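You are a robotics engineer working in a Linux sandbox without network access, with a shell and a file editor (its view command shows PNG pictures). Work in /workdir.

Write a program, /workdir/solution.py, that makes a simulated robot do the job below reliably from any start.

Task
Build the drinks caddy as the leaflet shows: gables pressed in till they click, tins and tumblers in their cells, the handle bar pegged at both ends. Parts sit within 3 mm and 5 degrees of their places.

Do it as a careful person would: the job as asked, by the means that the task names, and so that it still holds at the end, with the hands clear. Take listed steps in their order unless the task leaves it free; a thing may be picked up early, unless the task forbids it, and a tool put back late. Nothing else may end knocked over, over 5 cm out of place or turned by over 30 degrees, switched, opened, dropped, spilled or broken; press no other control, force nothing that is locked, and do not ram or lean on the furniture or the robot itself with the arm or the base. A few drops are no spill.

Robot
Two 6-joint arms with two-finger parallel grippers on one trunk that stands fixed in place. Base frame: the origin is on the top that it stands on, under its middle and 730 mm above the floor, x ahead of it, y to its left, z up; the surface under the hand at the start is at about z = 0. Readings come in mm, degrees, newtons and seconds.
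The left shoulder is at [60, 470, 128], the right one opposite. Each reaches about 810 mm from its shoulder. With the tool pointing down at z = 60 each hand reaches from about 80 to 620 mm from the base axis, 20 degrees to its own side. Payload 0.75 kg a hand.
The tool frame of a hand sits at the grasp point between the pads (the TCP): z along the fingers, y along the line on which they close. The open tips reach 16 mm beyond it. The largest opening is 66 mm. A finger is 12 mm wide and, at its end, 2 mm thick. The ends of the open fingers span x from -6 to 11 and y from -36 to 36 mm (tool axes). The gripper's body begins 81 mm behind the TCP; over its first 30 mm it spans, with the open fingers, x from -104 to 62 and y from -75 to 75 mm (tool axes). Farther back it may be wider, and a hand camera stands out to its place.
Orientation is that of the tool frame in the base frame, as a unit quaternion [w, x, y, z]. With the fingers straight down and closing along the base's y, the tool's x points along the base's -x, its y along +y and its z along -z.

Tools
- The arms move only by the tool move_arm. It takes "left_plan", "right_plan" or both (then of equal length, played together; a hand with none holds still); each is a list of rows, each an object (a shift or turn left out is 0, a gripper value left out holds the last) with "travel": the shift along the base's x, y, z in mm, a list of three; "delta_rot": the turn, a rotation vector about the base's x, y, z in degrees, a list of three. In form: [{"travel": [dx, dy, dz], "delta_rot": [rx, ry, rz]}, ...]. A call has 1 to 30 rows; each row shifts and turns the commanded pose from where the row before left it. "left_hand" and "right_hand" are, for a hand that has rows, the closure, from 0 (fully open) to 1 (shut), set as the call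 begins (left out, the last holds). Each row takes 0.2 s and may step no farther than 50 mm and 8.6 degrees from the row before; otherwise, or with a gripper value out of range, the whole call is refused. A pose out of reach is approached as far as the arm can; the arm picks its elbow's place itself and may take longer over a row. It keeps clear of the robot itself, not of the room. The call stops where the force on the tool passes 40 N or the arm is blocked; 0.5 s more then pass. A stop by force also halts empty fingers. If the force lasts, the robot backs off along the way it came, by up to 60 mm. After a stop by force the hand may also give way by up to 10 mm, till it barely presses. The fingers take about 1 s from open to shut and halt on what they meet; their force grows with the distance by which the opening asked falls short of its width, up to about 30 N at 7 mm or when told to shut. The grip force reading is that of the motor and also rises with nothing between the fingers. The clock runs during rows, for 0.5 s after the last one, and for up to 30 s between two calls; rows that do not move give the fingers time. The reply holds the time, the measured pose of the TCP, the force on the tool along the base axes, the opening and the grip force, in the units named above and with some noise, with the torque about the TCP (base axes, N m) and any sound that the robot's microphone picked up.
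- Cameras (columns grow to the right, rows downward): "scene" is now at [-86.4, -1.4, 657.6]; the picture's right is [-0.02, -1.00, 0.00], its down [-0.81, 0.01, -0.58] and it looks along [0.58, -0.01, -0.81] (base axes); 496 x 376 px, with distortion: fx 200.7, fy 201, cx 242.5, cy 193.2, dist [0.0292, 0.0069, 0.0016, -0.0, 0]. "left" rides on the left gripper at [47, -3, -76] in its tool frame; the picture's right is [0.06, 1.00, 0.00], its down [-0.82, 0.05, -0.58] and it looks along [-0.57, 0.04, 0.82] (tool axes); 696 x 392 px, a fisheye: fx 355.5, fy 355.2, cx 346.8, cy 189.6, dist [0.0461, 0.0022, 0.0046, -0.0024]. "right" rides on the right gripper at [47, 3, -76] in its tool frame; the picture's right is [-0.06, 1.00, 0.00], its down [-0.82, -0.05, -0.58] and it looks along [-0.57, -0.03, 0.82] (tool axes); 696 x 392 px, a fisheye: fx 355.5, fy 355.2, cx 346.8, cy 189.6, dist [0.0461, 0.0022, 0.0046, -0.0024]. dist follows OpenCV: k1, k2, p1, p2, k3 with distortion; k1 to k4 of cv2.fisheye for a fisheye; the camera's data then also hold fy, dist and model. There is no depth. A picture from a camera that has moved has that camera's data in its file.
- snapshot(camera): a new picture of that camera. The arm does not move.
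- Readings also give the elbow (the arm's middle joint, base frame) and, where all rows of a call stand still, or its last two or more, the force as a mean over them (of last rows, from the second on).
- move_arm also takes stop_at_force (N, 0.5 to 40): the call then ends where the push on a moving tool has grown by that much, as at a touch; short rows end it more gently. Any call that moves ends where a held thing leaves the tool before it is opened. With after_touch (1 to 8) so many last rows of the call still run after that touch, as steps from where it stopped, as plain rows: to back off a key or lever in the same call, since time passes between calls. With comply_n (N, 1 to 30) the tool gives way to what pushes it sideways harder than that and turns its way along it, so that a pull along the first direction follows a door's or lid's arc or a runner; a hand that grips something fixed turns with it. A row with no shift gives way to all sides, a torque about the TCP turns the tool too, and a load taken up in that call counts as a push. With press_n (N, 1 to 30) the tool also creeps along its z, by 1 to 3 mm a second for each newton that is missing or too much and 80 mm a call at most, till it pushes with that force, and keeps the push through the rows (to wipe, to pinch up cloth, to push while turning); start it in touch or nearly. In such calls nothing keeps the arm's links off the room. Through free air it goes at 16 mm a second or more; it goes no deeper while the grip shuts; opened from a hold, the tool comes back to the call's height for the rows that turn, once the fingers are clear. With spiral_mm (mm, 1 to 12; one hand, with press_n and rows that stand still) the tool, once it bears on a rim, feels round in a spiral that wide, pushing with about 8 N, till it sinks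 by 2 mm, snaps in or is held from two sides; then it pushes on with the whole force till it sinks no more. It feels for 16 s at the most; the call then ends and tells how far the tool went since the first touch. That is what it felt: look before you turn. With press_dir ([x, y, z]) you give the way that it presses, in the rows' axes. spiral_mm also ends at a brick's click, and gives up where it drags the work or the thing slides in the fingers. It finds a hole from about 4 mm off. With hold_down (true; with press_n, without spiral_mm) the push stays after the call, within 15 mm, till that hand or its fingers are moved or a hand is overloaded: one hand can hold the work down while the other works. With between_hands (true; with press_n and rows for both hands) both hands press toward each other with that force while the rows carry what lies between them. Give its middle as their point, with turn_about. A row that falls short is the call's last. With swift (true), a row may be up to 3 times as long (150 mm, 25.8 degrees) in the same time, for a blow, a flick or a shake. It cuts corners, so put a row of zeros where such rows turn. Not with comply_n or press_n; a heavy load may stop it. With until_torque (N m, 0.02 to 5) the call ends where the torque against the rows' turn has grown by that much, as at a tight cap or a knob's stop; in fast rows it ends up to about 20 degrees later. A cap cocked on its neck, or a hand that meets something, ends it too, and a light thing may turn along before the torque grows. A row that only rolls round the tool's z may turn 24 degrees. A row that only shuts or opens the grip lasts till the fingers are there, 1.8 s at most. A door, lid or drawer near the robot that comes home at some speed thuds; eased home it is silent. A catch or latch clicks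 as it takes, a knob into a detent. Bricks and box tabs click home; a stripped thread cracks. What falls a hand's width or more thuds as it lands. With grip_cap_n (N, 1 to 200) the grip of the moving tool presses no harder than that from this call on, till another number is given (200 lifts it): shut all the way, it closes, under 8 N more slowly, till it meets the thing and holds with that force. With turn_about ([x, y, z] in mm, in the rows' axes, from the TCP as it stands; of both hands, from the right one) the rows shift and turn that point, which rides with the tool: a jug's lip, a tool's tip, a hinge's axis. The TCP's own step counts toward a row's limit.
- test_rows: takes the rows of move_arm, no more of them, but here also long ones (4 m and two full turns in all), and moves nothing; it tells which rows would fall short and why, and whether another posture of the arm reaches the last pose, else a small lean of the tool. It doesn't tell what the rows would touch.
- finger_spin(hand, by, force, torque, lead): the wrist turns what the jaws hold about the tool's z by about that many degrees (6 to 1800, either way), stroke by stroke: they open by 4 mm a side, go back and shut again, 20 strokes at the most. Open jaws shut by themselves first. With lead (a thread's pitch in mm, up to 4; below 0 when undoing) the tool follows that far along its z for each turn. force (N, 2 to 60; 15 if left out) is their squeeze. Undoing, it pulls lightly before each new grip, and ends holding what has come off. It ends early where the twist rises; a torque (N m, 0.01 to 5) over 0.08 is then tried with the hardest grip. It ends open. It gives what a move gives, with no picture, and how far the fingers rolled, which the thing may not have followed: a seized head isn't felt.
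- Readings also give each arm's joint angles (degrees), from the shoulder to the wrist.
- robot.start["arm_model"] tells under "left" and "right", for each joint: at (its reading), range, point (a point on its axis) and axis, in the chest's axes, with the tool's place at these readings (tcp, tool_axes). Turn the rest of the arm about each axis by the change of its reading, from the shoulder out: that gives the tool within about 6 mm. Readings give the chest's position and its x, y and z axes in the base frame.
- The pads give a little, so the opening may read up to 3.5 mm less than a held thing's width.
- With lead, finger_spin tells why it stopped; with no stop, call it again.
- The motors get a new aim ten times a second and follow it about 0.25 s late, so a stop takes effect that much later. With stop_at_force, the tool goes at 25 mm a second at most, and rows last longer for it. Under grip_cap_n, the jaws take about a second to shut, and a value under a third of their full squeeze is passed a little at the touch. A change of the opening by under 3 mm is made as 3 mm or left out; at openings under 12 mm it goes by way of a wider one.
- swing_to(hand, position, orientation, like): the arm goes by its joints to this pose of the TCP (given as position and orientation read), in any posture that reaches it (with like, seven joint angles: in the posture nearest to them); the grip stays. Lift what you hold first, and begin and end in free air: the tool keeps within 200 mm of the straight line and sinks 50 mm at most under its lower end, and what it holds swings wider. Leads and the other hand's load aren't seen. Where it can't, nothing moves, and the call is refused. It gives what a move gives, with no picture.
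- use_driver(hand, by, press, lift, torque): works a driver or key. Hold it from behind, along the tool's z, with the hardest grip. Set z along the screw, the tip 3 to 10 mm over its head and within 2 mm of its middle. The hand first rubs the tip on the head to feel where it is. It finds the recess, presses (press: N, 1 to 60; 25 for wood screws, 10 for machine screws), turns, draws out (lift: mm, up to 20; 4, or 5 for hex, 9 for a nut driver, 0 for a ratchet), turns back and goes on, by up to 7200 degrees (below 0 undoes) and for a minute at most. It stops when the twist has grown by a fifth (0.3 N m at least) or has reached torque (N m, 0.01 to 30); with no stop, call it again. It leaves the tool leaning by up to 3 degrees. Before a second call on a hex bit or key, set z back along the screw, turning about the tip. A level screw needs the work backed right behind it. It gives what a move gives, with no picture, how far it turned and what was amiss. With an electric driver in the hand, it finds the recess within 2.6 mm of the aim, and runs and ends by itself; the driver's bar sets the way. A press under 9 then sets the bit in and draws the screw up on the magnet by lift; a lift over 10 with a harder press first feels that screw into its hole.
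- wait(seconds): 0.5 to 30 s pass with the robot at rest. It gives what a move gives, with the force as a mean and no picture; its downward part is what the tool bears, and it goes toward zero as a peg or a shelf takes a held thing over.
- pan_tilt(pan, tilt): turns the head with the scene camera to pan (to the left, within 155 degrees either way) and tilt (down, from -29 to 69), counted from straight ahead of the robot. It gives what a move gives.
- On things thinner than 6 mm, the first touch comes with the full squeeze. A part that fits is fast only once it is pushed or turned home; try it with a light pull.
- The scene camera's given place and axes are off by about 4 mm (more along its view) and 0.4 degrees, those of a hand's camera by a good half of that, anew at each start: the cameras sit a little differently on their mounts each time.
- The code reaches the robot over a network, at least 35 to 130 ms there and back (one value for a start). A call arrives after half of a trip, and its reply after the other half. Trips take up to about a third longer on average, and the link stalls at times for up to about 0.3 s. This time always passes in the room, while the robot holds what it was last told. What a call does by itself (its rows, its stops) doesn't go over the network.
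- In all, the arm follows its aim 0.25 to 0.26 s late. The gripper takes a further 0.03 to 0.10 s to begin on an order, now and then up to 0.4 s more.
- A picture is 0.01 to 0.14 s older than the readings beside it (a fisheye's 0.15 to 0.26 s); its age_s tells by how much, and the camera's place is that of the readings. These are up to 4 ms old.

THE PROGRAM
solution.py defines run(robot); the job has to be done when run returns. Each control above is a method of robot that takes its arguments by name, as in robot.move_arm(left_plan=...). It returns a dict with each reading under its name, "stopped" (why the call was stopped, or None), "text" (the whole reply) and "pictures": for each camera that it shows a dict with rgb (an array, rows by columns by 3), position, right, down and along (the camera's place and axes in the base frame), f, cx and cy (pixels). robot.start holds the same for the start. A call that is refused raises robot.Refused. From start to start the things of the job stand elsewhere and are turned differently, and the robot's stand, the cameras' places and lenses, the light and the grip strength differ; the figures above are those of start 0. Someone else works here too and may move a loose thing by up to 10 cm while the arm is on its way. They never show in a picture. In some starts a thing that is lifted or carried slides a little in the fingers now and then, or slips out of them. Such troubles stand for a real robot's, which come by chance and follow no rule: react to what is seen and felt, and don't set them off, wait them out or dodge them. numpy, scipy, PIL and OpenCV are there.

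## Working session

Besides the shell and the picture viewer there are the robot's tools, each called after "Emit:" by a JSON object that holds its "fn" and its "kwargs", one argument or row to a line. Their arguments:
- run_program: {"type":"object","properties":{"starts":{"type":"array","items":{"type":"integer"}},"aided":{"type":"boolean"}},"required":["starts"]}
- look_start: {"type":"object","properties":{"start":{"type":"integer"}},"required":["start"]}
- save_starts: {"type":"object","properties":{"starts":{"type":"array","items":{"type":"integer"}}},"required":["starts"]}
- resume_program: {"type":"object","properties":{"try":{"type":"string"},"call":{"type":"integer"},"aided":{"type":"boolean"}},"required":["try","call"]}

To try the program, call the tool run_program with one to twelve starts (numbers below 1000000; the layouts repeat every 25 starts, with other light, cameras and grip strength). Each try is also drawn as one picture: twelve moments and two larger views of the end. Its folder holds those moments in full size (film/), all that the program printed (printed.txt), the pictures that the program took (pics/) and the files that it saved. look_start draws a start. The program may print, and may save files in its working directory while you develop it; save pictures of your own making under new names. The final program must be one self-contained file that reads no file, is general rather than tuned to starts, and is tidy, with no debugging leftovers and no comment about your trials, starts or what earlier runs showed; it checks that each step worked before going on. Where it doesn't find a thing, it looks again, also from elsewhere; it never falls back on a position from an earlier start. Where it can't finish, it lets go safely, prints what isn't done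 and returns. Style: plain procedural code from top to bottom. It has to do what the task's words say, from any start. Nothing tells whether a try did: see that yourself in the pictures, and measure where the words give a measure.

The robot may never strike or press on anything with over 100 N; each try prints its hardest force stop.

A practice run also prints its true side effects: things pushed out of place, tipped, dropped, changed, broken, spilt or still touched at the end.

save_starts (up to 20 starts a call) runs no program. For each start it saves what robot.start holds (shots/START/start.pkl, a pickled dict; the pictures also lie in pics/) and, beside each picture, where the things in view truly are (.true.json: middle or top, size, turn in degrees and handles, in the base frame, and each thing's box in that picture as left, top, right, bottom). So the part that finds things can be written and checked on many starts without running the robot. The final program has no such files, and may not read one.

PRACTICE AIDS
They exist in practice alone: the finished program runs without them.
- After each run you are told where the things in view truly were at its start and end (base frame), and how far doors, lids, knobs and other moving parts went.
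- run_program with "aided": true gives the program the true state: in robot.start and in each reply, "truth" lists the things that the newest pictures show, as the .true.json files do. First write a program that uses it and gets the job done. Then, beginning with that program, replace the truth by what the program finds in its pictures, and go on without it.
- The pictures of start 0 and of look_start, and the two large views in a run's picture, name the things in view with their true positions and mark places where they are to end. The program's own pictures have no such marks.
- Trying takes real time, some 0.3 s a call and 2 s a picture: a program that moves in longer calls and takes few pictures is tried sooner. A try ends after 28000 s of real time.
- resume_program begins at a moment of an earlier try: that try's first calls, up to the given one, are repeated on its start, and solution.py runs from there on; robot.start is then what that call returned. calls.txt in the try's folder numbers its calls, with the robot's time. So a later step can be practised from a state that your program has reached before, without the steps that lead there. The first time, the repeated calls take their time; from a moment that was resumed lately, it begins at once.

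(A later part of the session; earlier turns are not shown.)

```bash
cd /workdir && cat src/h_measuring.py src/i_handling.py
```

```text
# ---------------------------------------------------------------- measuring with the hand cameras

PLAY = {"divider": [0.3, 0.3, 0.3, 1.2, 0.2, 0.2], "gable": [0.3, 0.3, 0.3, 1, 0.2, 0.2],
        "middle rail": [0.3, 0.3, 0.3, 0.5, 0.2, 0.1], "side rail": [0.3, 0.3, 0.3, 0.5, 0.2, 0.1],
        "bar": [0.7, 0.3, 0.3, 1, 0.1, 0.1], "peg": [0.5, 0.5, 1, 1, 1, 0]}
CAN_PLAY, RACK_PLAY = [1, 1, 0.3, 0.2, 0.2, 0], [3, 0.5, 0.3, 1.5, 0.2, 0.4]
SEEN, FOUND = 0.25, 0.35


def group_freedoms(job, base, doubt):
    """How a thing on the table, and each part that it carries, may be off. The parts start from their seats."""
    group = group_of(job, base)
    put_group(job, base, base.T)
    swing = 1.5 * math.degrees(doubt / norm(base.shape.high - base.shape.low))
    rise, tilt = max(1, 0.3 * doubt), 2 if base.kind == "peg" else max(0.2, 0.04 * doubt)
    if abs(wrap(lean(base.T), 90)) > 8:
        rise, tilt = doubt, swing
    middle = pose(apply(base.T, (base.shape.low + base.shape.high) / 2))
    whole = freedom([doubt, doubt, rise, tilt, tilt, swing * (lean(base.T) > 8 or base.kind not in CANS)], group, frame=middle)
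    return [whole] + [freedom(PLAY.get(part.kind, CAN_PLAY) if part.done else RACK_PLAY, [part]) for part in group[1:]]


def reaches_for(views, T, doubt):
    """How many pixels to either side of its expected place an edge is looked for, round by round."""
    grain = min(norm(T[:3, 3] - view.T[:3, 3]) / view.focus[0] for view in views)
    return int(min(30, max(6, 2.5 * doubt / grain))), 4, 3


def refine(job, base, views, doubt, tries=0):
    """Fits a thing and what it carries to pictures. The second picture's camera may be off against the first."""
    views = [Record(**dict(vars(view), screens=[Record(**vars(screen)) for screen in view.screens])) for view in views]
    freedoms = group_freedoms(job, base, doubt)
    freedoms += [freedom([2, 2, 2, 0.4, 0.4, 0.4], views=[view], frame=base.T) for view in views[1:]]
    return fit_widely(views, group_of(job, base), placed_bodies(job), freedoms, reaches_for(views, base.T, doubt), tries)


def note_seat(part):
    part.seat = inverse(part.base.T) @ part.T


def confirm(job, part, views, doubt):
    """Fits a thing to pictures, and looks round there unless it fits firmly. If it is not where it was, the step ends."""
    def worth(result):
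        return support(result, *group) + 0.5 * result.firmness

    base, before = part.base or part, part.T
    group, result = group_of(job, base), refine(job, base, views, doubt, tries=10)
    if part.kind != "peg" and (result.firmness < FIRM or support(result, *group) < FOUND):
        base.last_seen = base.T
        found = find_standing(job, base, views[0], before[:3, 3] - 220, before[:3, 3] + 220)
        if found and worth(found := refine(job, base, views, 3, tries=10)) > worth(result) + 0.05:
            result = found
        for body, T in zip(group, result.poses):
            body.T = T
    for lost in (base, part):
        if support(result, *group_of(job, lost)) < FOUND:
            lose(job, lost)
            raise Trouble(f"the {lost.kind} is gone from its place")
    if part.base:
        note_seat(part)
    if norm(gap(before, part.T)[:3]) > 15:
        raise Trouble(f"the {part.kind} is not where it was")


def check_seats(job, parts, views):
    """Measures parts that stand loose in the caddy; those that are off their seats are to be set in again."""
    confirm(job, job.floor, views, 3)
    for part in parts:
        freedoms = [freedom(2.5 * np.array(PLAY.get(part.kind, CAN_PLAY)), [part])]
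        freedoms += [freedom([1, 1, 1, 0.3, 0.3, 0.3], views=[view], frame=job.floor.T) for view in views[1:]]
        result = fit_widely(views, group_of(job, job.floor), placed_bodies(job), freedoms, reaches_for(views, part.T, 3), 3)
        off = inverse(job.floor.T @ part.seat) @ part.T
        if support(result, part) < SEEN:
            lose(job, part)
        elif norm(off[:3, 3] * [1, 1, 0.6]) > 2.4 or lean(off) > 4:
            part.base, part.done = None, False
    for part in parts:
        if not part.done:
            raise Trouble(f"the {part.kind} is off its place")


def hidden_share(eye, points, bodies):
    distances = np.linalg.norm(points - eye, axis=1)
    return (cast(bodies, eye, unit(points - eye))[0] < distances - 2).mean()


def telling_viewpoints(job, arm, part, places, choices, cost, avoided=(), screens=()):
    """Free viewpoints that are cheap and from which little is hidden of a part at some places, the best first."""
    points = np.vstack([apply(T, part.shape.marks[::1 + len(part.shape.marks) // 50]) for T in places])
    others = [body for body in placed_bodies(job) if body is not part] + list(screens)
    free = itertools.islice(free_viewpoints(job, arm, choices, cost, avoided), 40)
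    return sorted(free, key=lambda choice: cost(choice) + 60 * hidden_share((choice.T @ arm.camera)[:3, 3], points, others))


def inspect(job, arm, part, near):
    """A slanting picture of a part, from a viewpoint near a posture of an arm or else from the other hand."""
    def cost(choice):
        slant = 0.7 if HANDLING[part.kind].round else abs(rz(choice.azimuth)[:, 0] @ part.T[:3, 1])
        steep = 15 * (abs(choice.dip - 57) > 10)
        return 0.3 * np.abs(choice.q - near).max() + 0.1 * choice.distance + 40 * abs(slant - 0.7) + steep

    def look_with(looker):
        choices = viewpoints(job, looker, apply(part.T, part.shape.marks).mean(0), (35, 50, 65, 80), (210, 250, 300))
        return look_from(job, looker, telling_viewpoints(job, looker, part, [part.T], choices, cost))

    with contextlib.suppress(NoWay):
        return look_with(arm)
    near = job.arms[OTHER[arm.hand]].q
    return look_with(job.arms[OTHER[arm.hand]])


def watch(job, arm, seat):
    """A picture from the other hand, brought to where it sees the held part's way in from the side and is clear of the arm."""
    def cost(choice):
        across = abs(rz(choice.azimuth)[:, 0] @ tool(arm)[:3, 1])
        return 0.05 * effort(watcher, choice.q) + 0.15 * choice.distance + 50 * (1 - across) + 0.5 * abs(choice.dip - 35)

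    watcher, part, rules = job.arms[OTHER[arm.hand]], arm.holds, HANDLING[arm.holds.kind]
    choices = viewpoints(job, watcher, apply(seat, rules.gates[-1] * rules.way), (20, 35, 50), (180, 220, 270, 330),
                         range(0, 360, 15))
    avoided = [body for q in postures(arm, place_poses(part.kind, seat, arm.grip[None])[0, 0]) for body in arm_bodies(arm, q)]
    try:
        choices = telling_viewpoints(job, watcher, part, [part.T, seat], choices, cost, avoided, arm_bodies(arm))
        return look_from(job, watcher, choices, travel)
    except NoWay:
        park(job, watcher)
        return look(job, watcher.hand)


def slip_freedom(arm, doubt):
    """How a held part may have slid between the pads."""
    return freedom([doubt, 0.3, doubt, 0.7, doubt, 0.7], [arm.holds], frame=tool(arm) @ pose(PAD))


def measure_hold(job, arm, doubt, watched=None):
    """Measures the caddy and the held part against the hand that holds it, with both hand cameras."""
    part, views = arm.holds, [look(job, arm.hand), watched or look(job, OTHER[arm.hand])]
    freedoms = [slip_freedom(arm, doubt), freedom([3, 3, 3, 0.5, 0.5, 0.5], views=views[1:], frame=job.floor.T)]
    freedoms += group_freedoms(job, job.floor, doubt)
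    result = fit_widely(views, group_of(job, job.floor) + [part], placed_bodies(job), freedoms, (int(4 + 3 * doubt), 4, 3))
    arm.grip = inverse(part.T) @ tool(arm)
    return result


def measure_offer(job, giver, doubt):
    """Measures a held part against the hand that is to take it over."""
    part, views = giver.holds, [look(job, OTHER[giver.hand]), look(job, giver.hand)]
    freedoms = [slip_freedom(giver, doubt), freedom([2, 2, 2, 0.5, 0.5, 0.5], [part], views[1:], tool(giver))]
    result = fit_widely(views, [part], placed_bodies(job), freedoms, (int(8 + 4 * doubt), 4, 3))
    giver.grip = inverse(part.T) @ tool(giver)
    return result


# ---------------------------------------------------------------- searching with the hand cameras

SEARCH_PATTERN = [np.zeros(3)] + [rz(angle)[:, 0] * radius for radius, angles in (
    (130, (0, 120, 240, 60, 180, 300)), (250, range(0, 360, 30))) for angle in angles]


def rest_poses(part):
    """The ways in which a part comes to rest on the table; a peg also rests in its rack."""
    turns = [np.eye(3), rx(86.7 if part.kind == "tumbler" else 90)] + [rx(180)] * HANDLING[part.kind].round
    poses = [pose(-(part.shape.corners @ R[2]).min() * UP, R) for R in turns]
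    return poses + ([shifted(poses[0], 14 * UP), shifted(poses[1], 10 * UP)] if part.kind == "peg" else [])


def patches(job, view, part):
    """Spots on the table where a picture shows a patch that may be the part, and that nothing known explains."""
    image = colour_map(view, part.shape.colour, expected_sight(view, placed_bodies(job)))
    mask = ndimage.binary_opening(image > 0.1, iterations=1 + 2 * view.fisheye)
    _, _, stats, middles = cv2.connectedComponentsWithStats(np.uint8(mask))
    rays = rays_through(view, middles)
    distances = (25 - view.T[2, 3]) / np.minimum(rays[:, 2], -0.2)
    spots = view.T[:3, 3] + rays * distances[:, None]
    sizes = stats[:, cv2.CC_STAT_AREA] * (distances / view.focus[0]) ** 2 / np.sort(part.shape.high - part.shape.low)[1:].prod()
    on_table = (spots[:, 0] > 0) & (spots[:, :2] @ WALL_WAYS.T < job.walls).all(1) & (rays[:, 2] < -0.3)
    return list(spots[1:][(on_table & (sizes > 0.08) & (sizes < 2))[1:]])


def look_down(job, spot, distances, away_from=None):
    """A picture of a spot from above; if another is given, from a place well apart from that one's."""
    free = [arm for arm in job.arms.values() if not arm.holds]
    arm = job.arms[away_from.camera] if away_from else min(free, key=lambda arm: norm(spot - SHOULDER[arm.hand]))

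    def cost(choice):
        apart = norm((choice.T @ arm.camera)[:3, 3] - away_from.T[:3, 3]) if away_from else 160
        return 0.1 * effort(arm, choice.q) + 0.3 * abs(apart - 160) + 0.5 * abs(choice.dip - 70)

    return look_from(job, arm, free_viewpoints(job, arm, viewpoints(job, arm, spot, (45, 58, 70, 85), distances), cost))


def look_twice(job, spot, distances):
    first = look_down(job, spot, distances)
    return [first, look_down(job, spot, distances + (distances[-1] + 50,), first)]


def find_in_views(job, part, views, spot):
    """Looks for a part, lying anyhow, in pictures of a spot; tells whether it was found."""
    radius = 25 + norm(part.shape.high - part.shape.low) / 2
    low, high = [*(spot[:2] - radius), 0], [*(spot[:2] + radius), 20 + radius]
    known, found = placed_bodies(job), []
    guesses = [T @ rest for rest in rest_poses(part) for T, _ in hunt(views, [new_body(part.kind, rest)], low, high, known)]
    askew = [T for T, _ in hunt(views, [new_body(part.kind, np.eye(4))], low, high, known, resting=False, count=3)]
    for number, part.T in enumerate(guesses + askew):
        refine(job, part, views, 4)
        found.append((support(refine(job, part, views, 2), part) + 0.08 * (number < len(guesses)), part.T))
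    best = max(found, key=lambda item: item[0], default=(0, None))
    part.T = best[1] if best[0] > 0.5 else None
    return part.T is not None


def search(job, parts, middle, looks, views=()):
    """Looks round a spot, ever farther out, and closely at each patch that may be one of some like parts."""
    def pictures():
        yield from views
        for step in SEARCH_PATTERN[:looks]:
            with contextlib.suppress(NoWay):
                yield look_down(job, (middle + step) * [1, 1, 0] + 20 * UP, (300, 360))

    missing, checked = [part for part in parts if part.T is None], []
    for view in pictures() if missing else ():
        for spot in sorted(patches(job, view, missing[0]), key=lambda spot: norm(spot - middle))[:4]:
            if all(norm(spot - other) > 25 for other in checked) and norm(spot - middle) < 150 + 15 * looks:
                checked.append(spot)
                with contextlib.suppress(NoWay):
                    close = look_twice(job, spot, (210, 260) if missing[0].kind == "peg" else (280, 330))
                    if find_in_views(job, missing[0], close, spot):
                        checked[-1] = missing.pop(0).T[:3, 3]
            if not missing:
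                return


# ---------------------------------------------------------------- taking and handing over

def grasp(job, arm, part, hold, grip):
    """Goes the last stretch to a part and shuts the fingers on it; where that fails, they open and draw back."""
    set_opening(job, arm, hold.opening)
    target = part.T @ grip
    for back, pace in ((24, 12), (8, 8), (0, 4)):
        stopped = go(job, arm, target @ pose(-back * UP), pace)["stopped"]
        off = gap(np.eye(4), inverse(target) @ tool(arm))
        if stopped or off[2] + back < -4:
            back_off(job, arm, 50 - back)
            raise Trouble(f"the fingers met something on their way to the {part.kind}")
    set_opening(job, arm, 0)
    if abs(arm.opening - (hold.width - 1.5)) > 3.5:
        set_opening(job, arm, hold.opening)
        back_off(job, arm, 50)
        raise Trouble(f"the fingers did not get the {part.kind}")
    arm.holds, arm.hold, arm.grip = part, hold, grip @ twist(off * [1, 0, 1, 0, 1, 0])
    part.base, part.done = None, False


def take(job, plan):
    """Looks at a part from the side and from before the grasp, grasps it and lifts it."""
    arm, part = plan.arm, plan.part
    first = inspect(job, arm, part, postures(arm, part.T @ plan.turn @ plan.grip))
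    confirm(job, part, [first], 8)
    job.failed_picks.append(plan)
    reach(job, arm, part.T @ plan.turn @ plan.grip @ pose(-50 * UP))
    confirm(job, part, [look(job, arm.hand)] + [first] * (part.kind == "peg"), 2)
    if spare_of(postures(arm, pick_poses(part, (plan.turn @ plan.grip)[None])[0, 0])).min() < 1.5:
        raise Trouble(f"the {part.kind} is out of reach with this grip")
    grasp(job, arm, part, plan.hold, plan.turn @ plan.grip)
    arm.grip = inverse(plan.turn) @ arm.grip
    job.failed_picks.clear()
    go(job, arm, shifted(tool(arm), 45 * UP), 10, free=False)


def let_go(job, arm, retreat):
    arm.holds = None
    set_opening(job, arm, arm.opening + 7)
    back_off(job, arm, retreat)


def hand_over(job, giver, seat):
    """Passes the held part to the other hand, in the grip that brings it nearest to its seat; returns that arm."""
    part, taker = giver.holds, job.arms[OTHER[giver.hand]]
    over = taking_over(part, giver.hold, giver.grip, finishing_costs(job, taker, part, seat))
    meeting = plan_meeting(job, giver, taker, over.turn @ over.grip) if over else None
    if meeting is None:
        raise Trouble(f"the {part.kind} cannot change hands")
    reach(job, giver, meeting @ giver.grip)
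    giver.grip = inverse(over.turn) @ giver.grip
    carry(giver)
    travel(job, taker, part.T @ over.grip @ pose(-50 * UP), winding=True, **closure(taker, FULL_OPENING))
    for doubt in (4, 1.5):
        if support(measure_offer(job, giver, doubt), part) < SEEN:
            raise Trouble(f"the {part.kind} does not show in the fingers")
        go(job, taker, part.T @ over.grip @ pose(-40 * UP), 8, still=2)
    grasp(job, taker, part, over.hold, over.grip)
    let_go(job, giver, 90)
    return taker


def set_aside(job, arm):
    """Lays the held part on a free spot of the table and lets go of it."""
    part, random = arm.holds, np.random.default_rng(6)
    as_held = pose(-(part.shape.corners @ part.T[2, :3]).min() * UP, part.T[:3, :3])
    spots = random.uniform([150, -450, -180], [550, 450, 180], (4000, 3))
    bodies, points = fixed_obstacles(job, [part]), hand_points(arm.opening + 8)
    choices = []
    for lying in (rest_poses(part)[part.kind not in (*CANS, "bar")], as_held):
        places = flat_poses(spots) @ pose(-12 * UP) @ lying @ random.choice(HANDLING[part.kind].turns, len(spots))
        outlines = places[:, None, :2, 3] + part.shape.marks[::5] @ np.swapaxes(places[:, :2, :3], -1, -2)
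        roomy = sample(free_table(job, [part]), (outlines - CORNER)[..., ::-1] / FINE).min(1)
        tools = places[np.argsort(-roomy)[:300]] @ arm.grip
        cost, row = best_row(job, arm, np.stack([pose(60 * UP) @ tools, tools, tools @ pose(-50 * UP)], 1), points, bodies)
        choices.append((cost + 100 * (lying is as_held), tools[row]))
    cost, target = min(choices, key=lambda choice: choice[0])
    if cost == np.inf:
        raise Trouble(f"there is no room to lay the {part.kind} down")
    reach(job, arm, shifted(target, 60 * UP))
    for height, pace in ((10, 10), (0, 4)):
        go(job, arm, shifted(target, height * UP), pace, free=False)
    let_go(job, arm, 50)


# ---------------------------------------------------------------- setting in

BAR_SHORT = 3.0


def goal(job, part, seat):
    """Where a part is to end. A peg goes where the bar's hole is."""
    if part.kind != "peg":
        return job.floor.T @ seat
    bar = apply(inverse(job.floor.T), parts_of(job, "bar")[0].T[:3, 3])
    return job.floor.T @ pose(bar * [1, 0, 0]) @ seat


def offset(job, part, seat):
    """How far a part is short of its seat, and how far its leading end is off to the side."""
    way = HANDLING[part.kind].way
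    T = inverse(goal(job, part, seat)) @ part.T
    end = -way * (-part.shape.corners @ way).max()
    off = apply(T, end) - end
    return off @ way, norm(off - (off @ way) * way)


def advance(job, arm, seat, short, pace, free=False):
    """Leads the held part along its way till it is that far short of its seat; tells by how much it stays behind."""
    part = arm.holds
    go(job, arm, goal(job, part, seat) @ pose(short * HANDLING[part.kind].way) @ arm.grip, pace, free=free)
    return offset(job, part, seat)[0] - short


def arrive(job, arm, seat):
    """Brings the held part before its seat, and measures it and the caddy there."""
    part, rules, caddy, grip = arm.holds, HANDLING[arm.holds.kind], job.floor.T, arm.grip
    reach(job, arm, goal(job, part, seat) @ rules.arrival @ grip)
    watched = watch(job, arm, caddy @ seat)
    result = measure_hold(job, arm, 4, watched)
    if support(result, *group_of(job, job.floor)) < FOUND:
        arm.grip = grip
        put_group(job, job.floor, caddy)
        lose(job, job.floor)
        raise Trouble("the caddy is not where it was")
    if support(result, part) < FOUND and support(measure_hold(job, arm, 9, watched), part) < SEEN:
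        arm.grip = grip
        raise Trouble(f"the {part.kind} does not show in the fingers")
    if norm(gap(grip, arm.grip)) > 6:
        raise Trouble(f"the {part.kind} has slid in the fingers")


def pass_gate(job, arm, seat, gate):
    """Brings the held part through a narrow opening: it is measured before it, and drawn back where it meets the rim."""
    rules = HANDLING[arm.holds.kind]
    free, across = gate == rules.gates[0], np.cross(rules.way, [0, 1, 0])
    for attempt in range(7):
        advance(job, arm, seat, gate + 8, 8, free and not attempt)
        measure_hold(job, arm, 1.5)
        aimed = seat @ pose((attempt > 2) * turn(90 * attempt * rules.way) @ across)
        for beyond in (4.5, 2, 5, 2, 5, 2):
            advance(job, arm, aimed, gate + beyond, 3, free)
            if beyond == 2 and offset(job, arm.holds, aimed)[1] < rules.slack:
                break
        if advance(job, arm, aimed, gate - 6, 3) < 3.5:
            return
    raise Trouble(f"the {arm.holds.kind} does not go in")


def press_down(job, arm, most):
    """Pushes the held part down ever harder, up to a force or till it clicks, and eases off."""
    clicks, q = job.clicks, postures(arm, shifted(tool(arm), -UP))
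    for force in range(5, most + 1, 5):
        if bear_on(job, arm, q, -force * UP)["stopped"] or job.clicks > clicks:
            break
    bear_on(job, arm, arm.q, 0 * UP)


def bring_home(job, arm, seat):
    """Leads the held part the last stretch, and measures that it has got there. A gable has to click."""
    part, clicks = arm.holds, job.clicks
    end = BAR_SHORT if part.kind == "bar" else 0
    for attempt in range(4):
        if part.kind in CANS:
            advance(job, arm, seat, 7, 8, free=True)
            measure_hold(job, arm, 1.5)
            advance(job, arm, seat, 3, 3, free=True)
        advance(job, arm, seat, end or -1.5, 4)
        if part.kind == "gable" and job.clicks == clicks:
            press_down(job, arm, 30)
        elif attempt and part.kind != "bar" and offset(job, part, seat)[0] > 1.2:
            press_down(job, arm, 10)
        measure_hold(job, arm, 1.5)
        short, aside = offset(job, part, seat)
        if job.clicks > clicks if part.kind == "gable" else max(abs(short - end), aside) < 1.6 + 0.3 * attempt:
            return
        advance(job, arm, seat, end + 5, 4)
    raise Trouble(f"the {part.kind} does not go home")


def set_in(job, arm, seat):
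    """Leads the held part into its seat; where it does not go in, it is drawn out again."""
    rules = HANDLING[arm.holds.kind]
    arrive(job, arm, seat)
    try:
        advance(job, arm, seat, rules.gates[0] + rules.hover - 4, 12, free=True)
        for gate in rules.gates:
            pass_gate(job, arm, seat, gate)
        bring_home(job, arm, seat)
    except Trouble:
        if arm.holds:
            advance(job, arm, seat, rules.gates[0] + rules.hover, 8)
        raise


def draw_bar_home(job, arm, seat):
    """Slides the bar, by the peg that is in it, till the peg's head meets the gable."""
    bar, before = parts_of(job, "bar")[0], arm.holds.T[:3, 3]
    inward = -np.sign(seat[0, 3]) * job.floor.T[:3, 0]
    go(job, arm, shifted(job.floor.T @ seat @ arm.grip, inward), 2, free=False)
    bar.T = shifted(bar.T, (arm.holds.T[:3, 3] - before) @ inward * inward)
    note_seat(bar)


def slide_caddy(job, arm):
    """Slides the caddy, by the board that has just been set in, to where the rest of the job is easier."""
    hold = inverse(job.floor.T) @ tool(arm)
    bodies, points = fixed_obstacles(job, group_of(job, job.floor)), hand_points(arm.opening)
    for way in better_stands(job):
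        stops = [tool(arm)] + [shifted(T, (job.floor.T[2, 3] - T[2, 3] - 2) * UP) @ hold for T in flat_poses(way[[7, 15]])]
        try:
            path = [q for A, B in zip(stops, stops[1:]) for q in line(arm, A, B, 8)]
        except NoWay:
            continue
        if spare_of(np.array(path)).min() > 4 and clearance(job, arm, path[::2], points, bodies) > 5:
            park(job, job.arms[OTHER[arm.hand]])
            follow(job, arm, path, still=2, free=False)
            put_group(job, job.floor, tool(arm) @ inverse(hold))
            return True
    return False
```

```bash
cd /workdir && cat src/k_job.py src/e_looking.py src/f_finding.py
```

```text
# ---------------------------------------------------------------- the job

MOST_TROUBLES = 12


def new_job(robot):
    job = Record(robot=robot, arms={hand: new_arm(hand, robot.start) for hand in HANDS}, bodies=[], margin=30.0,
                 gains={camera: [] for camera in HANDS + ("scene",)}, head_error=np.eye(4), slid=False, clicks=0,
                 calibration=np.zeros(39), seats=dict(SEATS), failed_picks=[],
                 heights=np.zeros((110, 180)), walls=np.array([700.0, 570, 900]))

    def add(kind, base=None, seat=None):
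        job.bodies.append(Record(kind=kind, shape=SHAPES[kind], T=None, base=base, seat=seat, done=False, last_seen=None))
        return job.bodies[-1]

    job.floor = add("floor")
    job.racks = [add("plate rack"), add("rail rack")]
    for kind, y in zip(("divider", "divider", "gable", "gable"), PLATE_SLOTS):
        add(kind, job.racks[0], pose([0, y, 21]))
    for kind, y in zip(("middle rail", "side rail", "side rail"), RAIL_SLOTS):
        add(kind, job.racks[1], pose([0, y, 10]))
    for kind in ("bar", "orange tin", "lemon tin", "berry tin", "tumbler", "tumbler", "tumbler", "peg", "peg"):
        add(kind)
    return job


def search_pegs(job, looks):
    pegs = parts_of(job, "peg")
    last = [peg.last_seen[:3, 3] for peg in pegs if peg.T is None and peg.last_seen is not None]
    search(job, pegs, last[0] if last else apply(job.racks[1].T, [0, 50, 0]), looks)


def prepare(job):
    """Finds the parts, maps the room and calibrates the arms."""
    for _ in range(3):
        views = survey(job)
        if all(body.T is not None for body in [job.floor] + job.racks):
            break
    else:
        raise Trouble("the caddy's floor or a rack of its parts is not to be seen")
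    map_room(job, views)
    calibrate(job)
    job.margin = 15
    search_pegs(job, 4)


def find_missing(job, kind):
    """Looks for the caddy if it is lost, and for the missing parts of a kind if none is at hand."""
    missing = [] if loose_parts(job, kind) else [part for part in parts_of(job, kind) if part.T is None]
    views = survey(job) if job.floor.T is None or missing and kind != "peg" else []
    if job.floor.T is None:
        raise Trouble("the caddy is not to be seen")
    if missing and kind == "peg":
        search_pegs(job, len(SEARCH_PATTERN))
    elif missing and not loose_parts(job, kind):
        last = job.floor.T if missing[0].last_seen is None else missing[0].last_seen
        search(job, missing[:1], last[:3, 3], len(SEARCH_PATTERN), views)
    if not loose_parts(job, kind):
        raise Trouble(f"no {kind} is to be found")


def choose_tin_side(job):
    """The empty caddy is the same both ways round; the tins get the row that is easier to reach."""
    stands = np.array([job.floor.T, job.floor.T @ pose(R=rz(180))])
    if np.argmin(sum(work_costs(job, kind, stands) for kind in CANS)):
        job.seats.update({kind: [pose(-seat[:3, 3]) for seat in job.seats[kind]] for kind in CANS})


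def holder(job):
    return next((arm for arm in job.arms.values() if arm.holds), None)


def put_in(job, kind):
    """Puts one more part of a kind into the caddy, beginning with the one in hand if there is one."""
    find_missing(job, kind)
    if not holder(job):
        if kind in CANS and not any(can.done for can in parts_of(job, *CANS)):
            choose_tin_side(job)
        job.plan = next_transfer(job, kind)
        if job.plan is None:
            raise Trouble(f"no arm can get at the {kind}")
        take(job, job.plan)
    arm, part, seat = holder(job), job.plan.part, job.plan.seat
    for _ in range(4):
        place = place_choice(job, arm, part, seat, arm.grip)
        if arm.hold is HANDLING[kind].sets[0] and place.cost < 2 * HANDOVER_COST:
            break
        arm = hand_over(job, arm, seat)
    else:
        raise Trouble(f"no arm can take the {kind} to its place")
    set_in(job, arm, seat @ place.turn)
    if kind == "peg" and len(open_seats(job, kind)) > 1:
        draw_bar_home(job, arm, seat @ place.turn)
    part.done, part.base = True, job.floor
    part.seat = inverse(job.floor.T) @ (part.T if kind == "bar" else goal(job, part, seat @ place.turn))
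    if kind == "divider" and not job.slid:
        job.slid = slide_caddy(job, arm)
    let_go(job, arm, HANDLING[kind].retreat)
    check_seats(job, [part] if kind in CANS else [], [look(job, arm.hand)])


def review(job, *kinds):
    """Looks into the caddy from two sides and checks the parts of some kinds."""
    check_seats(job, parts_of(job, *kinds), look_twice(job, apply(job.floor.T, 70 * UP), (230, 280)))


def next_kind(job):
    return next((kind for kind in SEATS if open_seats(job, kind)), None)


def build(job):
    """Puts the parts in, in the leaflet's order. After a trouble it goes on from where things are."""
    troubles = dict.fromkeys([*SEATS, None], 0)
    while True:
        kind = next_kind(job)
        try:
            if kind is None:
                return review(job, "peg")
            if holder(job) and troubles[kind] % 4 == 3:
                set_aside(job, holder(job))
            if kind == "bar" and not troubles[kind]:
                review(job, *CANS)
            put_in(job, kind)
        except (Trouble, job.robot.Refused) as trouble:
            troubles[kind] += 1
            if troubles[kind] > MOST_TROUBLES:
                raise
            print(f"Trying again: {trouble}.")


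def leave(job):
    """Lays down what the hands hold and takes them away."""
    for arm in job.arms.values():
        with contextlib.suppress(Trouble, job.robot.Refused):
            if arm.holds:
                set_aside(job, arm)
    for arm in job.arms.values():
        with contextlib.suppress(Trouble, job.robot.Refused):
            park(job, arm)


def run(robot):
    job = new_job(robot)
    try:
        prepare(job)
        build(job)
        print("The caddy is built.")
    except (Trouble, robot.Refused) as trouble:
        left = [f"{len(open_seats(job, kind))} x {kind}" for kind in SEATS if open_seats(job, kind)]
        print(f"Giving up: {trouble}. Not done: {', '.join(left) or 'the last check'}.")
    leave(job)


# ---------------------------------------------------------------- looking

def camera_pose(arm, q=None):
    return tool(arm, q) @ arm.camera @ arm.mount


def look(job, camera):
    """Takes a picture, balanced so that the table has its usual colour."""
    picture = job.robot.snapshot(camera=camera)["pictures"][camera]
    screens = []
    if camera == "scene":
        T = job.head_error @ given_pose(picture)
    else:
        arm = job.arms[camera]
        arm.q = solve_joints(camera, given_pose(picture) @ inverse(arm.camera))
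        T = camera_pose(arm)
        carry(arm)
    for arm in job.arms.values():
        parts = arm_bodies(arm)
        screens += parts[:2] if arm.hand == camera else parts
    view = new_view(camera, picture, T, screens)
    gains = table_gains(view, placed_bodies(job))
    if gains is not None:
        job.gains[camera].append(gains)
    if job.gains[camera]:
        view.rgb *= np.median(job.gains[camera][-9:], axis=0)
    return view


def viewpoint(arm, target, azimuth, dip, distance):
    """The tool's pose from which its camera sees a point between the open fingers."""
    R = rz(azimuth) @ ry(dip - 65) @ DOWN
    eye = target - distance * R @ ry(-25) @ UP
    return pose(eye - R @ arm.camera[:3, 3], R)


def viewpoints(job, arm, target, dips, distances, azimuths=range(0, 360, 20)):
    """The viewpoints that an arm reaches."""
    found = []
    for azimuth, dip, distance in itertools.product(azimuths, dips, distances):
        T = viewpoint(arm, target, azimuth, dip, distance)
        q = joints_for(arm, T, 8)
        if q is not None:
            found.append(Record(T=T, q=q, azimuth=azimuth, dip=dip, distance=distance))
    return found


def make_way(job, arm, poses):
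    """Parks the other arm if it would be near this one at those poses."""
    other = job.arms[OTHER[arm.hand]]
    points = hand_points(FULL_OPENING, arm.holds, arm.grip)
    if not other.holds and clearance(NOWHERE, arm, postures(arm, np.array(poses)), points, arm_bodies(other)) < 30:
        park(job, other)


def reach(job, arm, target, **options):
    """Takes the tool to a pose, with the other arm out of the way."""
    make_way(job, arm, [target])
    try:
        travel(job, arm, target, **options)
    except NoWay:
        park(job, job.arms[OTHER[arm.hand]])
        travel(job, arm, target, winding=True, **options)


def free_viewpoints(job, arm, choices, cost, avoided=()):
    """Those of some viewpoints at which an arm is clear of all things, the cheapest first."""
    points, bodies = hand_points(FULL_OPENING), fixed_obstacles(job, []) + list(avoided)
    return (choice for choice in sorted(choices, key=cost) if clearance(job, arm, [choice.q], points, bodies) >= job.margin)


def look_from(job, arm, choices, go_there=reach):
    """A picture from the first of some viewpoints that an arm gets to."""
    for choice in itertools.islice(choices, 4):
        with contextlib.suppress(NoWay):
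            if norm(gap(tool(arm), choice.T)) > 8 or arm.opening < FULL_OPENING - 3:
                go_there(job, arm, choice.T, **closure(arm, FULL_OPENING))
            return look(job, arm.hand)
    raise NoWay(f"the {arm.hand} camera finds no place to look from")


def effort(arm, q):
    return np.abs(q - arm.q).max()


# ---------------------------------------------------------------- calibrating
#
# The motors read each joint with a constant error, and each arm's base and camera sit a little off
# their given places. All this follows from pictures of the caddy's floor and of the fingertips, taken
# in very different postures.

CALIBRATION_SPREAD = np.array([[1.2, 0.6, 0.6, 2.5, 2, 2.5], [3, 3, 2, 0.3, 0.3, 0.01], [1.5, 1.5, 1.5, 0.2, 0.2, 0.2]])


def new_sight(arm, q, T, error, result, slack):
    """A measured camera pose with what turns a miss against it into standard deviations."""
    cov = np.linalg.inv(result.information) * np.outer(error.spread, error.spread) + np.diag(slack) ** 2
    return Record(hand=arm.hand, q=q, T=T, whiten=np.linalg.inv(np.linalg.cholesky(cov)))


def sight_fingertips(arm, view):
    """Measures the hand camera's pose against its fingertips; None if they do not show well."""
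    tips = finger_bodies(tool(arm), arm.opening, FINGERTIPS)
    bare = Record(**dict(vars(view), screens=[]))
    error = freedom([3, 3, 3, 0.6, 0.6, 0.6], views=[bare], frame=tool(arm))
    result = fit([bare], tips, tips, [error], (20, 5, 3))
    if min(support(result, tip) for tip in tips) < 0.3:
        return None
    return new_sight(arm, None, inverse(tool(arm)) @ bare.T, error, result, [0.4, 0.25, 0.4, 0.15, 0.15, 0.15])


def sight_floor(job, arm, view, rough):
    """Measures the hand camera's pose against the floor; None if the floor does not show well."""
    floor = job.floor
    if rough:
        reach = np.array([170, 170, 0])
        found = hunt([view], [new_body("floor", pose(12 * UP))], floor.T[:3, 3] - reach, floor.T[:3, 3] + reach)
        if not found:
            return None
        seen = min((found[0][0] @ pose(12 * UP, rz(half)) for half in (0, 180)), key=lambda T: norm(gap(T, floor.T)[3:]))
        if norm(gap(seen, floor.T)[3:]) < 12:
            view.T = floor.T @ inverse(seen) @ view.T
            for screen in view.screens:
                screen.T = floor.T @ inverse(seen) @ screen.T
    error = freedom([8, 8, 8, 3, 3, 3], views=[view], frame=floor.T)
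    result = fit([view], [floor], placed_bodies(job), [error], (20, 8, 3, 3))
    if support(result, floor) < 0.55:
        return None
    return new_sight(arm, arm.q, inverse(floor.T) @ view.T, error, result, [0.2, 0.2, 0.2, 0.05, 0.05, 0.05])


def solve_calibration(job, sights):
    start = job.floor.T

    def residuals(x):
        for arm, (offsets, base, mount) in zip(job.arms.values(), x[:36].reshape(2, 3, 6) * CALIBRATION_SPREAD):
            shoulder = pose(SHOULDER[arm.hand])
            arm.offsets, arm.base, arm.mount = offsets, shoulder @ twist(base) @ inverse(shoulder), twist(mount)
        job.floor.T = start @ pose([10 * x[36], 10 * x[37], 0], rz(3 * x[38]))
        rows = [x]
        for sight in sights:
            arm = job.arms[sight.hand]
            seen = arm.camera @ arm.mount if sight.q is None else inverse(job.floor.T) @ camera_pose(arm, sight.q)
            rows.append(sight.whiten @ gap(np.eye(4), seen @ inverse(sight.T)))
        return np.concatenate(rows)

    job.calibration = least_squares(residuals, np.r_[job.calibration[:36], 0, 0, 0], loss="soft_l1", f_scale=3,
                                    ftol=1e-4, max_nfev=12).x
    residuals(job.calibration)


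def calibrate(job):
    """Calibrates both arms; what the head camera has found is then moved as the floor's place was."""
    sights, surveyed = [], job.floor.T
    for arm in job.arms.values():
        choices = viewpoints(job, arm, job.floor.T[:3, 3], (35, 50, 65, 80), (240, 300, 360))
        visited, taken, parked = [], 0, arm_bodies(job.arms[OTHER[arm.hand]])
        while taken < 7 and len(visited) < 12:
            def cost(choice):
                if not visited:
                    return effort(arm, choice.q) + 3 * abs(choice.dip - 60)
                novelty = min(norm((choice.q - q) * [2, 1, 1, 1, 1, 0.5]) for q in visited)
                return 0.25 * effort(arm, choice.q) - novelty
            try:
                view = look_from(job, arm, free_viewpoints(job, arm, choices, cost, parked))
            except NoWay:
                break
            visited.append(arm.q)
            tips = sight_fingertips(arm, view) if taken < 2 else None
            sight = sight_floor(job, arm, view, rough=taken < 3)
            if sight:
                sights += [sight, tips] if tips else [sight]
                taken += 1
                solve_calibration(job, sights)
        if taken < 4:
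            raise Trouble(f"the {arm.hand} camera does not see the caddy's floor")
        park(job, arm)
    job.head_error = pose(gap(surveyed, job.floor.T)[:3]) @ job.head_error
    for body in placed_bodies(job):
        if body is not job.floor:
            body.T = shifted(body.T, gap(surveyed, job.floor.T)[:3])


# ---------------------------------------------------------------- finding things

SEARCHED = (([60, -560], [680, 760]), ([60, -280], [680, 760]))


def map_room(job, views):
    """Finds the table's far edges, and how high any strange things on it may be."""
    ground = np.stack(np.meshgrid(*map(np.arange, job.heights.shape), [0], indexing="ij"), -1)[:, :, 0] * CELL
    ground[..., :2] += CORNER
    column = ground[:, :, None] + np.arange(0, 330, 15)[:, None] * UP
    bare, odd = np.zeros((2,) + column.shape[:3], bool)
    for view in views:
        hidden = ndimage.binary_dilation(expected_sight(view, placed_bodies(job)).colours != "table", iterations=5)
        table = likeness(cv2.GaussianBlur(view.rgb, (0, 0), 1), "table") > 0.35
        pixels = project(view, column)
        shown = in_picture(view, pixels, 2) & ((column - view.T[:3, 3]) @ view.T[:3, 2] > 150)
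        bare |= shown & (sample(np.float32(table), pixels) > 0.5)
        odd |= shown & (sample(np.float32(~table & ~hidden), pixels) > 0.5)
    top = ndimage.binary_opening(bare[..., 0], iterations=2)
    xs, ys = ground[top.sum(1) > 20, 0, 0], ground[0, top.sum(0) > 20, 1]
    job.walls = np.array([xs.max(initial=600), ys.max(initial=560), -ys.min(initial=-560)])
    strange = ndimage.binary_opening(odd[..., 0] & ~bare[..., 0], iterations=2)
    inside = (ground[..., 0] > 0) & (ground[..., :2] @ WALL_WAYS.T < job.walls - 20).all(-1)
    heights = np.minimum(15 * np.cumprod(~bare, axis=2).sum(2), 50 + 1.5 * CELL * ndimage.distance_transform_edt(strange))
    job.heights = ndimage.grey_dilation(heights * (strange & inside), size=3)


def rest_pose(body):
    return pose(-body.shape.low[2] * UP)


def put_group(job, body, T):
    """Sets a body to a pose; what it carries goes with it."""
    for part in group_of(job, body)[1:]:
        part.T = T @ part.seat
    body.T = T


def candidates(job, body, views, low, high, count=1):
    """Poses and merits at which a loose thing, standing as it should, may be."""
    group = group_of(job, body)
    parts = [new_body(part.kind, rest_pose(body) @ (np.eye(4) if part is body else part.seat), TELLING.get(part.kind))
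             for part in sorted(group, key=lambda part: part.shape.colour == "wood")]
    heights = apply(parts[0].T, parts[0].shape.corners)[:, 2]
    known = [other for other in placed_bodies(job) if not among(other, group)]
    found = hunt(views, parts, [*low[:2], heights.min()], [*high[:2], heights.max()], known, count=count)
    return [(T @ rest_pose(body), merit) for T, merit in found]


def mirrors_table(view, T):
    """Whether the side of a tumbler at that pose has the table's colour, as polished steel has."""
    side = T[:3, 3] + 20 * unit((view.T[:3, 3] - T[:3, 3]) * [1, 1, 0]) + np.arange(0, 50, 8)[:, None] * UP
    return likeness(sample(view.rgb, project(view, side)), "table").mean() > 0.5


def find_standing(job, body, view, low, high):
    """Looks in a picture for a loose thing that stands as it should; tells whether it was found."""
    group, found = group_of(job, body), []
    for T, merit in candidates(job, body, [view], low, high, count=8 if body.kind == "tumbler" else 4):
        if body is job.floor and body.last_seen is not None and norm(gap(T, body.last_seen)[3:]) > 90:
            T = T @ pose(R=rz(180))
        if merit > (0.1 if body.shape.colour == "wood" else 0.37) and (body.kind != "tumbler" or mirrors_table(view, T)):
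            put_group(job, body, T)
            found.append((merit + support(refine(job, body, [view], 5), *group), [part.T for part in group]))
    best = max(found, key=lambda item: item[0], default=(0, None))
    for number, part in enumerate(group):
        part.T = best[1][number] if best[0] > 0.65 else None
    return body.T is not None


def scene_view(job, pan, tilt=58):
    take_reading(job, job.robot.pan_tilt(pan=pan, tilt=tilt))
    take_reading(job, job.robot.wait(seconds=0.5))
    return look(job, "scene")


def survey(job):
    """Looks with the head camera for what stands on the table and is not yet known; returns the pictures."""
    for arm in job.arms.values():
        park(job, arm)
    views = [scene_view(job, pan) for pan in (40, -40, 0)][::-1]
    for body in job.bodies:
        if body.T is None and body.base is None and body.kind != "peg":
            any(find_standing(job, body, view, *SEARCHED[body.kind in LIDS]) for view in views)
    return views
```

```bash
cd /workdir && grep -n "^def \|^[A-Z_, ]* = " src/c_vision.py | head -50 && sed -n '/^def support/,/^def /p;/^def fit(/,/^def fit_widely/p;/^def fit_widely/,/^# ----/p' src/c_vision.py | head -130; cat dev/hook.py | head -120
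```

```text
5:def project(view, points):
23:def rays_through(view, pixels):
24:    K = np.array([[view.focus[0], 0, view.centre[0]], [0, view.focus[1], view.centre[1]], [0, 0, 1]])
30:def given_pose(picture):
35:def new_view(camera, picture, T, screens):
42:def in_picture(view, pixels, border=0):
46:def sample(image, pixels):
52:def hue_of(rgb):
58:HUES = {"table": (-0.23, -0.07), "wood": (0.13, -0.44), "brown": (0.34, -0.56), "peg": (0.33, -0.54),
60:LOOK_ALIKES = {"wood": ("brown", "peg"), "brown": ("wood", "peg", "orange"), "peg": ("brown", "orange"),
62:GLOSSY = {"steel": 0.6, "orange": 0, "yellow": 0, "purple": 0}  # their rims mirror; so much counts with any colour
65:def likeness(rgb, colour):
85:def table_gains(view, bodies):
103:FIRM = 0.35
106:def freedom(spread, bodies=(), views=(), frame=None):
112:def among(thing, things):
116:def visible_marks(view, body, scene):
149:def find_edges(marks, reach):
181:def edge_slopes(marks, freedoms):
194:def best_step(slopes, offsets, weights, so_far, reach):
222:def riders(free):
226:def displace(free, errors):
233:def fit(views, bodies, scene, freedoms, reaches, start=np.zeros(6)):
257:def support(result, *bodies):
263:def firmness(result, bodies):
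275:def fit_widely(views, bodies, scene, freedoms, reaches, tries=10):
296:def expected_sight(view, bodies, step=3):
307:def colour_map(view, colour, expected):
315:def agreement(view, image, depth, marks, poses, width):
329:def hunt(views, parts, low, high, known=(), resting=True, count=1):
375:def apart(poses, scores, distance):
def fit(views, bodies, scene, freedoms, reaches, start=np.zeros(6)):
    """Moves bodies and cameras, within the freedoms, till the edges agree with the pictures.

    It begins with some errors in the first freedom."""
    freedoms = [Record(**vars(free)) for free in freedoms]
    so_far, information, found = np.pad(start, (0, 6 * len(freedoms) - 6)), np.eye(6 * len(freedoms)), []
    displace(freedoms[0], start)
    for reach in reaches:
        found = [visible_marks(view, body, scene + view.screens) for view in views for body in bodies]
        found = [find_edges(marks, reach) for marks in found if marks]
        if not found:
            break
        for marks in found:
            marks.slopes = edge_slopes(marks, freedoms)
        step, information = best_step(*(np.vstack([getattr(marks, name) for marks in found])
                                        for name in ("slopes", "offsets", "weights")), so_far, reach)
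        so_far += step
        for marks in found:
            marks.hits = ((np.abs(marks.offsets - (marks.slopes @ step)[:, None]) < 1.1) & (marks.weights > 0.15)).any(1)
        for free, errors in zip(freedoms, step.reshape(-1, 6)):
            displace(free, errors)
    return Record(marks=found, information=information, errors=so_far.reshape(-1, 6))


def support(result, *bodies):
def support(result, *bodies):
    """The share of some bodies' expected edges that the pictures showed."""
    """The share of some bodies' expected edges that the pictures showed."""
    hits = [marks.hits for marks in result.marks if among(marks.body, bodies)]
    hits = [marks.hits for marks in result.marks if among(marks.body, bodies)]
    return sum(hit.sum() for hit in hits) / (sum(len(hit) for hit in hits) + 5)
    return sum(hit.sum() for hit in hits) / (sum(len(hit) for hit in hits) + 5)




def firmness(result, bodies):
def firmness(result, bodies):
    """The support of just those edges that hold the first freedom in its worst direction."""
    shown, expected = np.zeros((6, 6)), np.zeros((6, 6))
    for marks in result.marks:
        if among(marks.body, bodies):
            slopes = marks.slopes[:, :6]
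            shown += slopes[marks.hits].T @ slopes[marks.hits]
            expected += slopes.T @ slopes
    slack = (1e-3 * np.trace(expected) + 1e-9) * np.eye(6)
    return np.linalg.eigvals(np.linalg.solve(expected + slack, shown + slack * support(result, *bodies))).real.min()


def fit_widely(views, bodies, scene, freedoms, reaches, tries=10):
def fit_widely(views, bodies, scene, freedoms, reaches, tries=10):
    """The best of some fits, each begun with what the first freedom moves somewhere else; a firm one is the last."""
    things, judged = [thing for free in freedoms for thing in riders(free)], freedoms[0].bodies
    starts, results = [thing.T for thing in things], []
    for errors in np.vstack([np.zeros(6), 2 * np.random.default_rng(5).normal(size=(tries, 6))]):
        for thing, T in zip(things, starts):
            thing.T = T
        result = fit(views, bodies, scene, freedoms, reaches, errors * (freedoms[0].spread > 1.2))
        result.firmness, result.poses = firmness(result, judged), [thing.T for thing in things]
        results.append(result)
        if result.firmness > FIRM:
            break
    best = max(results, key=lambda result: support(result, *judged) + 0.5 * result.firmness
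               + 0.03 * (result is results[0]) - 0.003 * norm(result.errors[0]) ** 2)
    for thing, T in zip(things, best.poses):
        thing.T = T
    return best


# ---------------------------------------------------------------- searching by colour
import sys; sys.path.insert(0,'/workdir/dev')
import dbg,time,traceback,pickle
cv2.setNumThreads(1)
DBG=Record(n=0,job=None,t=0)
def P(*a):
    with open('log.txt','a') as f: print('[%d %.0f]'%(DBG.job.robot.n,DBG.t),*a,file=f)
def show(view,res,scale=2,gain=1.15):
    im=cv2.resize((view.rgb*gain).clip(0,255).astype(np.uint8),None,fx=scale,fy=scale,interpolation=cv2.INTER_CUBIC)
    for m in res.marks:
        if m.view is view:
            for u,h in zip(project(view,m.points),m.hits):
                cv2.circle(im,tuple(int(c) for c in np.round(((u+.5)*scale-.5)*16)),14,(0,255,255) if h else (255,0,255),-1,cv2.LINE_AA,4)
    return im[::-1,::-1].copy() if view.fisheye else im
def logged(f):
    def g(views,bodies,scene,freedoms,*a,**k):
        DBG.depth+=1
        try: r=f(views,bodies,scene,freedoms,*a,**k)
        finally: DBG.depth-=1
        fr=sys._getframe(1); who=fr.f_code.co_name
        if who=='refine': who=fr.f_back.f_code.co_name
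        if DBG.depth or who in('find_standing','find_in_views','check_seats'): return r
        DBG.n+=1; os.makedirs('fits',exist_ok=True)
        for i,v in enumerate(views): cv2.imwrite('fits/%03d_%d_%s.jpg'%(DBG.n,i,who),show(v,r)[...,::-1],[cv2.IMWRITE_JPEG_QUALITY,80])
        for i,v in enumerate(views):
            u=project(v,apply(bodies[-1].T,bodies[-1].shape.marks).mean(0)); np.save('fits/%03d_%d_%s.npy'%(DBG.n,i,who),2*(np.array(v.rgb.shape[1::-1])-u if v.fisheye else u))
        P('fit',DBG.n,who,' '.join('%s:%d'%(b.kind[:2],100*support(r,b)) for b in (bodies if len(bodies)<4 else [b for b in bodies if not getattr(b,'done',0) and b.kind!='floor']))+' all:%d'%(100*support(r,*bodies)),'err %.1f'%np.abs(r.errors).max(),'firm %.2f'%getattr(r,'firmness',0))
        return r
    return g
DBG.depth=0; fit=logged(fit); fit_widely=logged(fit_widely)
_fiv=find_in_views
def find_in_views(job,part,views,spot):
    r=_fiv(job,part,views,spot); P('patch',spot.round(),part.kind,r and (part.T[:3,3].round(),part.T[:3,2].round(2)))
    if r: T=part.T; refine(job,part,views,0.5); part.T=T
    else:
        DBG.n+=1
        for i,v in enumerate(views): cv2.imwrite('fits/%03d_%d_miss.jpg'%(DBG.n,i),show(v,Record(marks=[]))[...,::-1])
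    return r
_put=put_in
def put_in(job,kind):
    P('====',kind)
    try: _put(job,kind)
    except Trouble as t:
        P('TROUBLE',kind,t,[f.name for f in traceback.extract_tb(t.__traceback__)][2:6]); checkpoint(job); raise
    P('after',spot_of(job.floor.T).round()); checkpoint(job)
_ho=hand_over
def hand_over(job,giver,seat):
    P('handover from',giver.hand); return _ho(job,giver,seat)
_take=take_reading
def take_reading(job,r):
    DBG.t=r['t']
    if r['stopped']: P('STOP',r['stopped'][:150])
    for k in r:
        if not (k.startswith(("left","right","chest","head pan")) or "joints allow" in k or k.startswith("stop") or k in ('t','stopped','text','pictures','truth')): P('KEY',k,r[k])
    for l in r['text'].split('\n'):
        if 'click' in l or 'thud' in l: P('TEXT',l[:200])
    return _take(job,r)
_look=look
def look(job,camera):
    v=_look(job,camera)
    job.robot.note(T=v.T,screens=[(b.kind,b.T) for b in v.screens],qs={h:a.q+a.offsets for h,a in job.arms.items()},bases={h:a.base for h,a in job.arms.items()},op={h:a.opening for h,a in job.arms.items()},gain=np.median(job.gains[camera][-9:],axis=0),bodies=[(b.kind,b.T) for b in job.bodies],who=sys._getframe(1).f_code.co_name)
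    return v
_new_job=new_job
def new_job(robot):
    DBG.job=_new_job(dbg.Log(robot)); return DBG.job
def checkpoint(job):
    robot=job.robot; job.robot=None
    shapes={id(s):k for k,s in SHAPES.items()}
    for b in job.bodies: b.shape=None
    keep={h:a.hold for h,a in job.arms.items()}
    for a in job.arms.values(): a.hold=[h is a.hold for h in HANDLING[a.holds.kind].sets].index(True) if a.holds else None
    fp=job.failed_picks; job.failed_picks=[]; pl=getattr(job,'plan',None); job.plan=pl and Record(part=pl.part,seat=pl.seat)
    pickle.dump(job,open('cp_%d.pkl'%(robot.n+DBG.off),'wb')); job.robot=robot; job.failed_picks=fp; job.plan=pl
    for h,a in job.arms.items(): a.hold=keep[h]
    for b in job.bodies: b.shape=SHAPES[b.kind]
    P('checkpoint',robot.n+DBG.off)
DBG.off=0
def start_job(robot):
    if robot.start['t']>0:
        f=open('/workdir/dev/resume.txt').read().strip(); DBG.off=int(f.split('cp_')[1][:-4])
        log=dbg.Log(robot); job=DBG.job=pickle.load(open(f,'rb')); job.robot=log; job.seats['peg']=SEATS['peg']
        for b in job.bodies: b.shape=SHAPES[b.kind]
        for a in job.arms.values(): a.hold=HANDLING[a.holds.kind].sets[a.hold] if a.holds else None
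        return job
    job=new_job(robot); prepare(job); P('walls',job.walls,[(b.kind[:6],None if b.T is None else b.T[:3,3].round()) for b in job.bodies if b.base is None])
    for h,a in job.arms.items(): P(h,a.offsets,gap(np.eye(4),a.mount),a.lag)
    checkpoint(job)
    return job
def rel(job,part,seat):
    T=inverse(goal(job,part,seat))@part.T; return np.r_[T[:3,3],turn_vector(T[:3,:3])].round(1)
_advance=advance
def advance(job,arm,seat,short,pace,free=False):
    r=_advance(job,arm,seat,short,pace,free); P('  at',short,rel(job,arm.holds,seat),arm.force); DBG.seat=seat; return r
_bear=bear_on
def bear_on(job,arm,q,force):
    r=_bear(job,arm,q,force); P('  bear',force,rel(job,arm.holds,DBG.seat),arm.force); return r
_mh=measure_hold
def measure_hold(job,arm,doubt,watched=None):
    g=arm.grip; f=job.floor.T; r=_mh(job,arm,doubt,watched); P('  held moved',gap(g,arm.grip).round(1),'floor',gap(f,job.floor.T).round(1)[:3],true_state(job,arm.holds)); return r
_grasp=grasp
def grasp(job,arm,part,hold,grip):
    P('grasp',part.kind,arm.hand,hold.width,(part.T[:3,3]).round(1),'lean %.0f'%lean(part.T),'tool',(part.T@grip)[:3,2]); _grasp(job,arm,part,hold,grip); P('  got',gap(grip,arm.grip).round(1),arm.opening)
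def true_state(job,part):
    th=job.robot.last.get('truth')
    if not th: return ''
    if isinstance(th,dict): th=th.get('things') or sum(th.values(),[])
    c=apply(part.T,(part.shape.low+part.shape.high)/2); t=min(th,key=lambda t:norm(c-t['centre']))
    return 'TRUE %s %s tilt %s believed %s'%(t['name'],t['centre'],t['tilt'],c.round(1))
_cs=check_seats
def check_seats(job,parts,views):
    try: _cs(job,parts,views)
    finally:
        if parts and job.floor.T is not None: P('seats',[(b.kind[:3],b.T is not None and (inverse(job.floor.T)@b.T-b.seat)[:3,3].round(1).tolist()) for b in parts])
```

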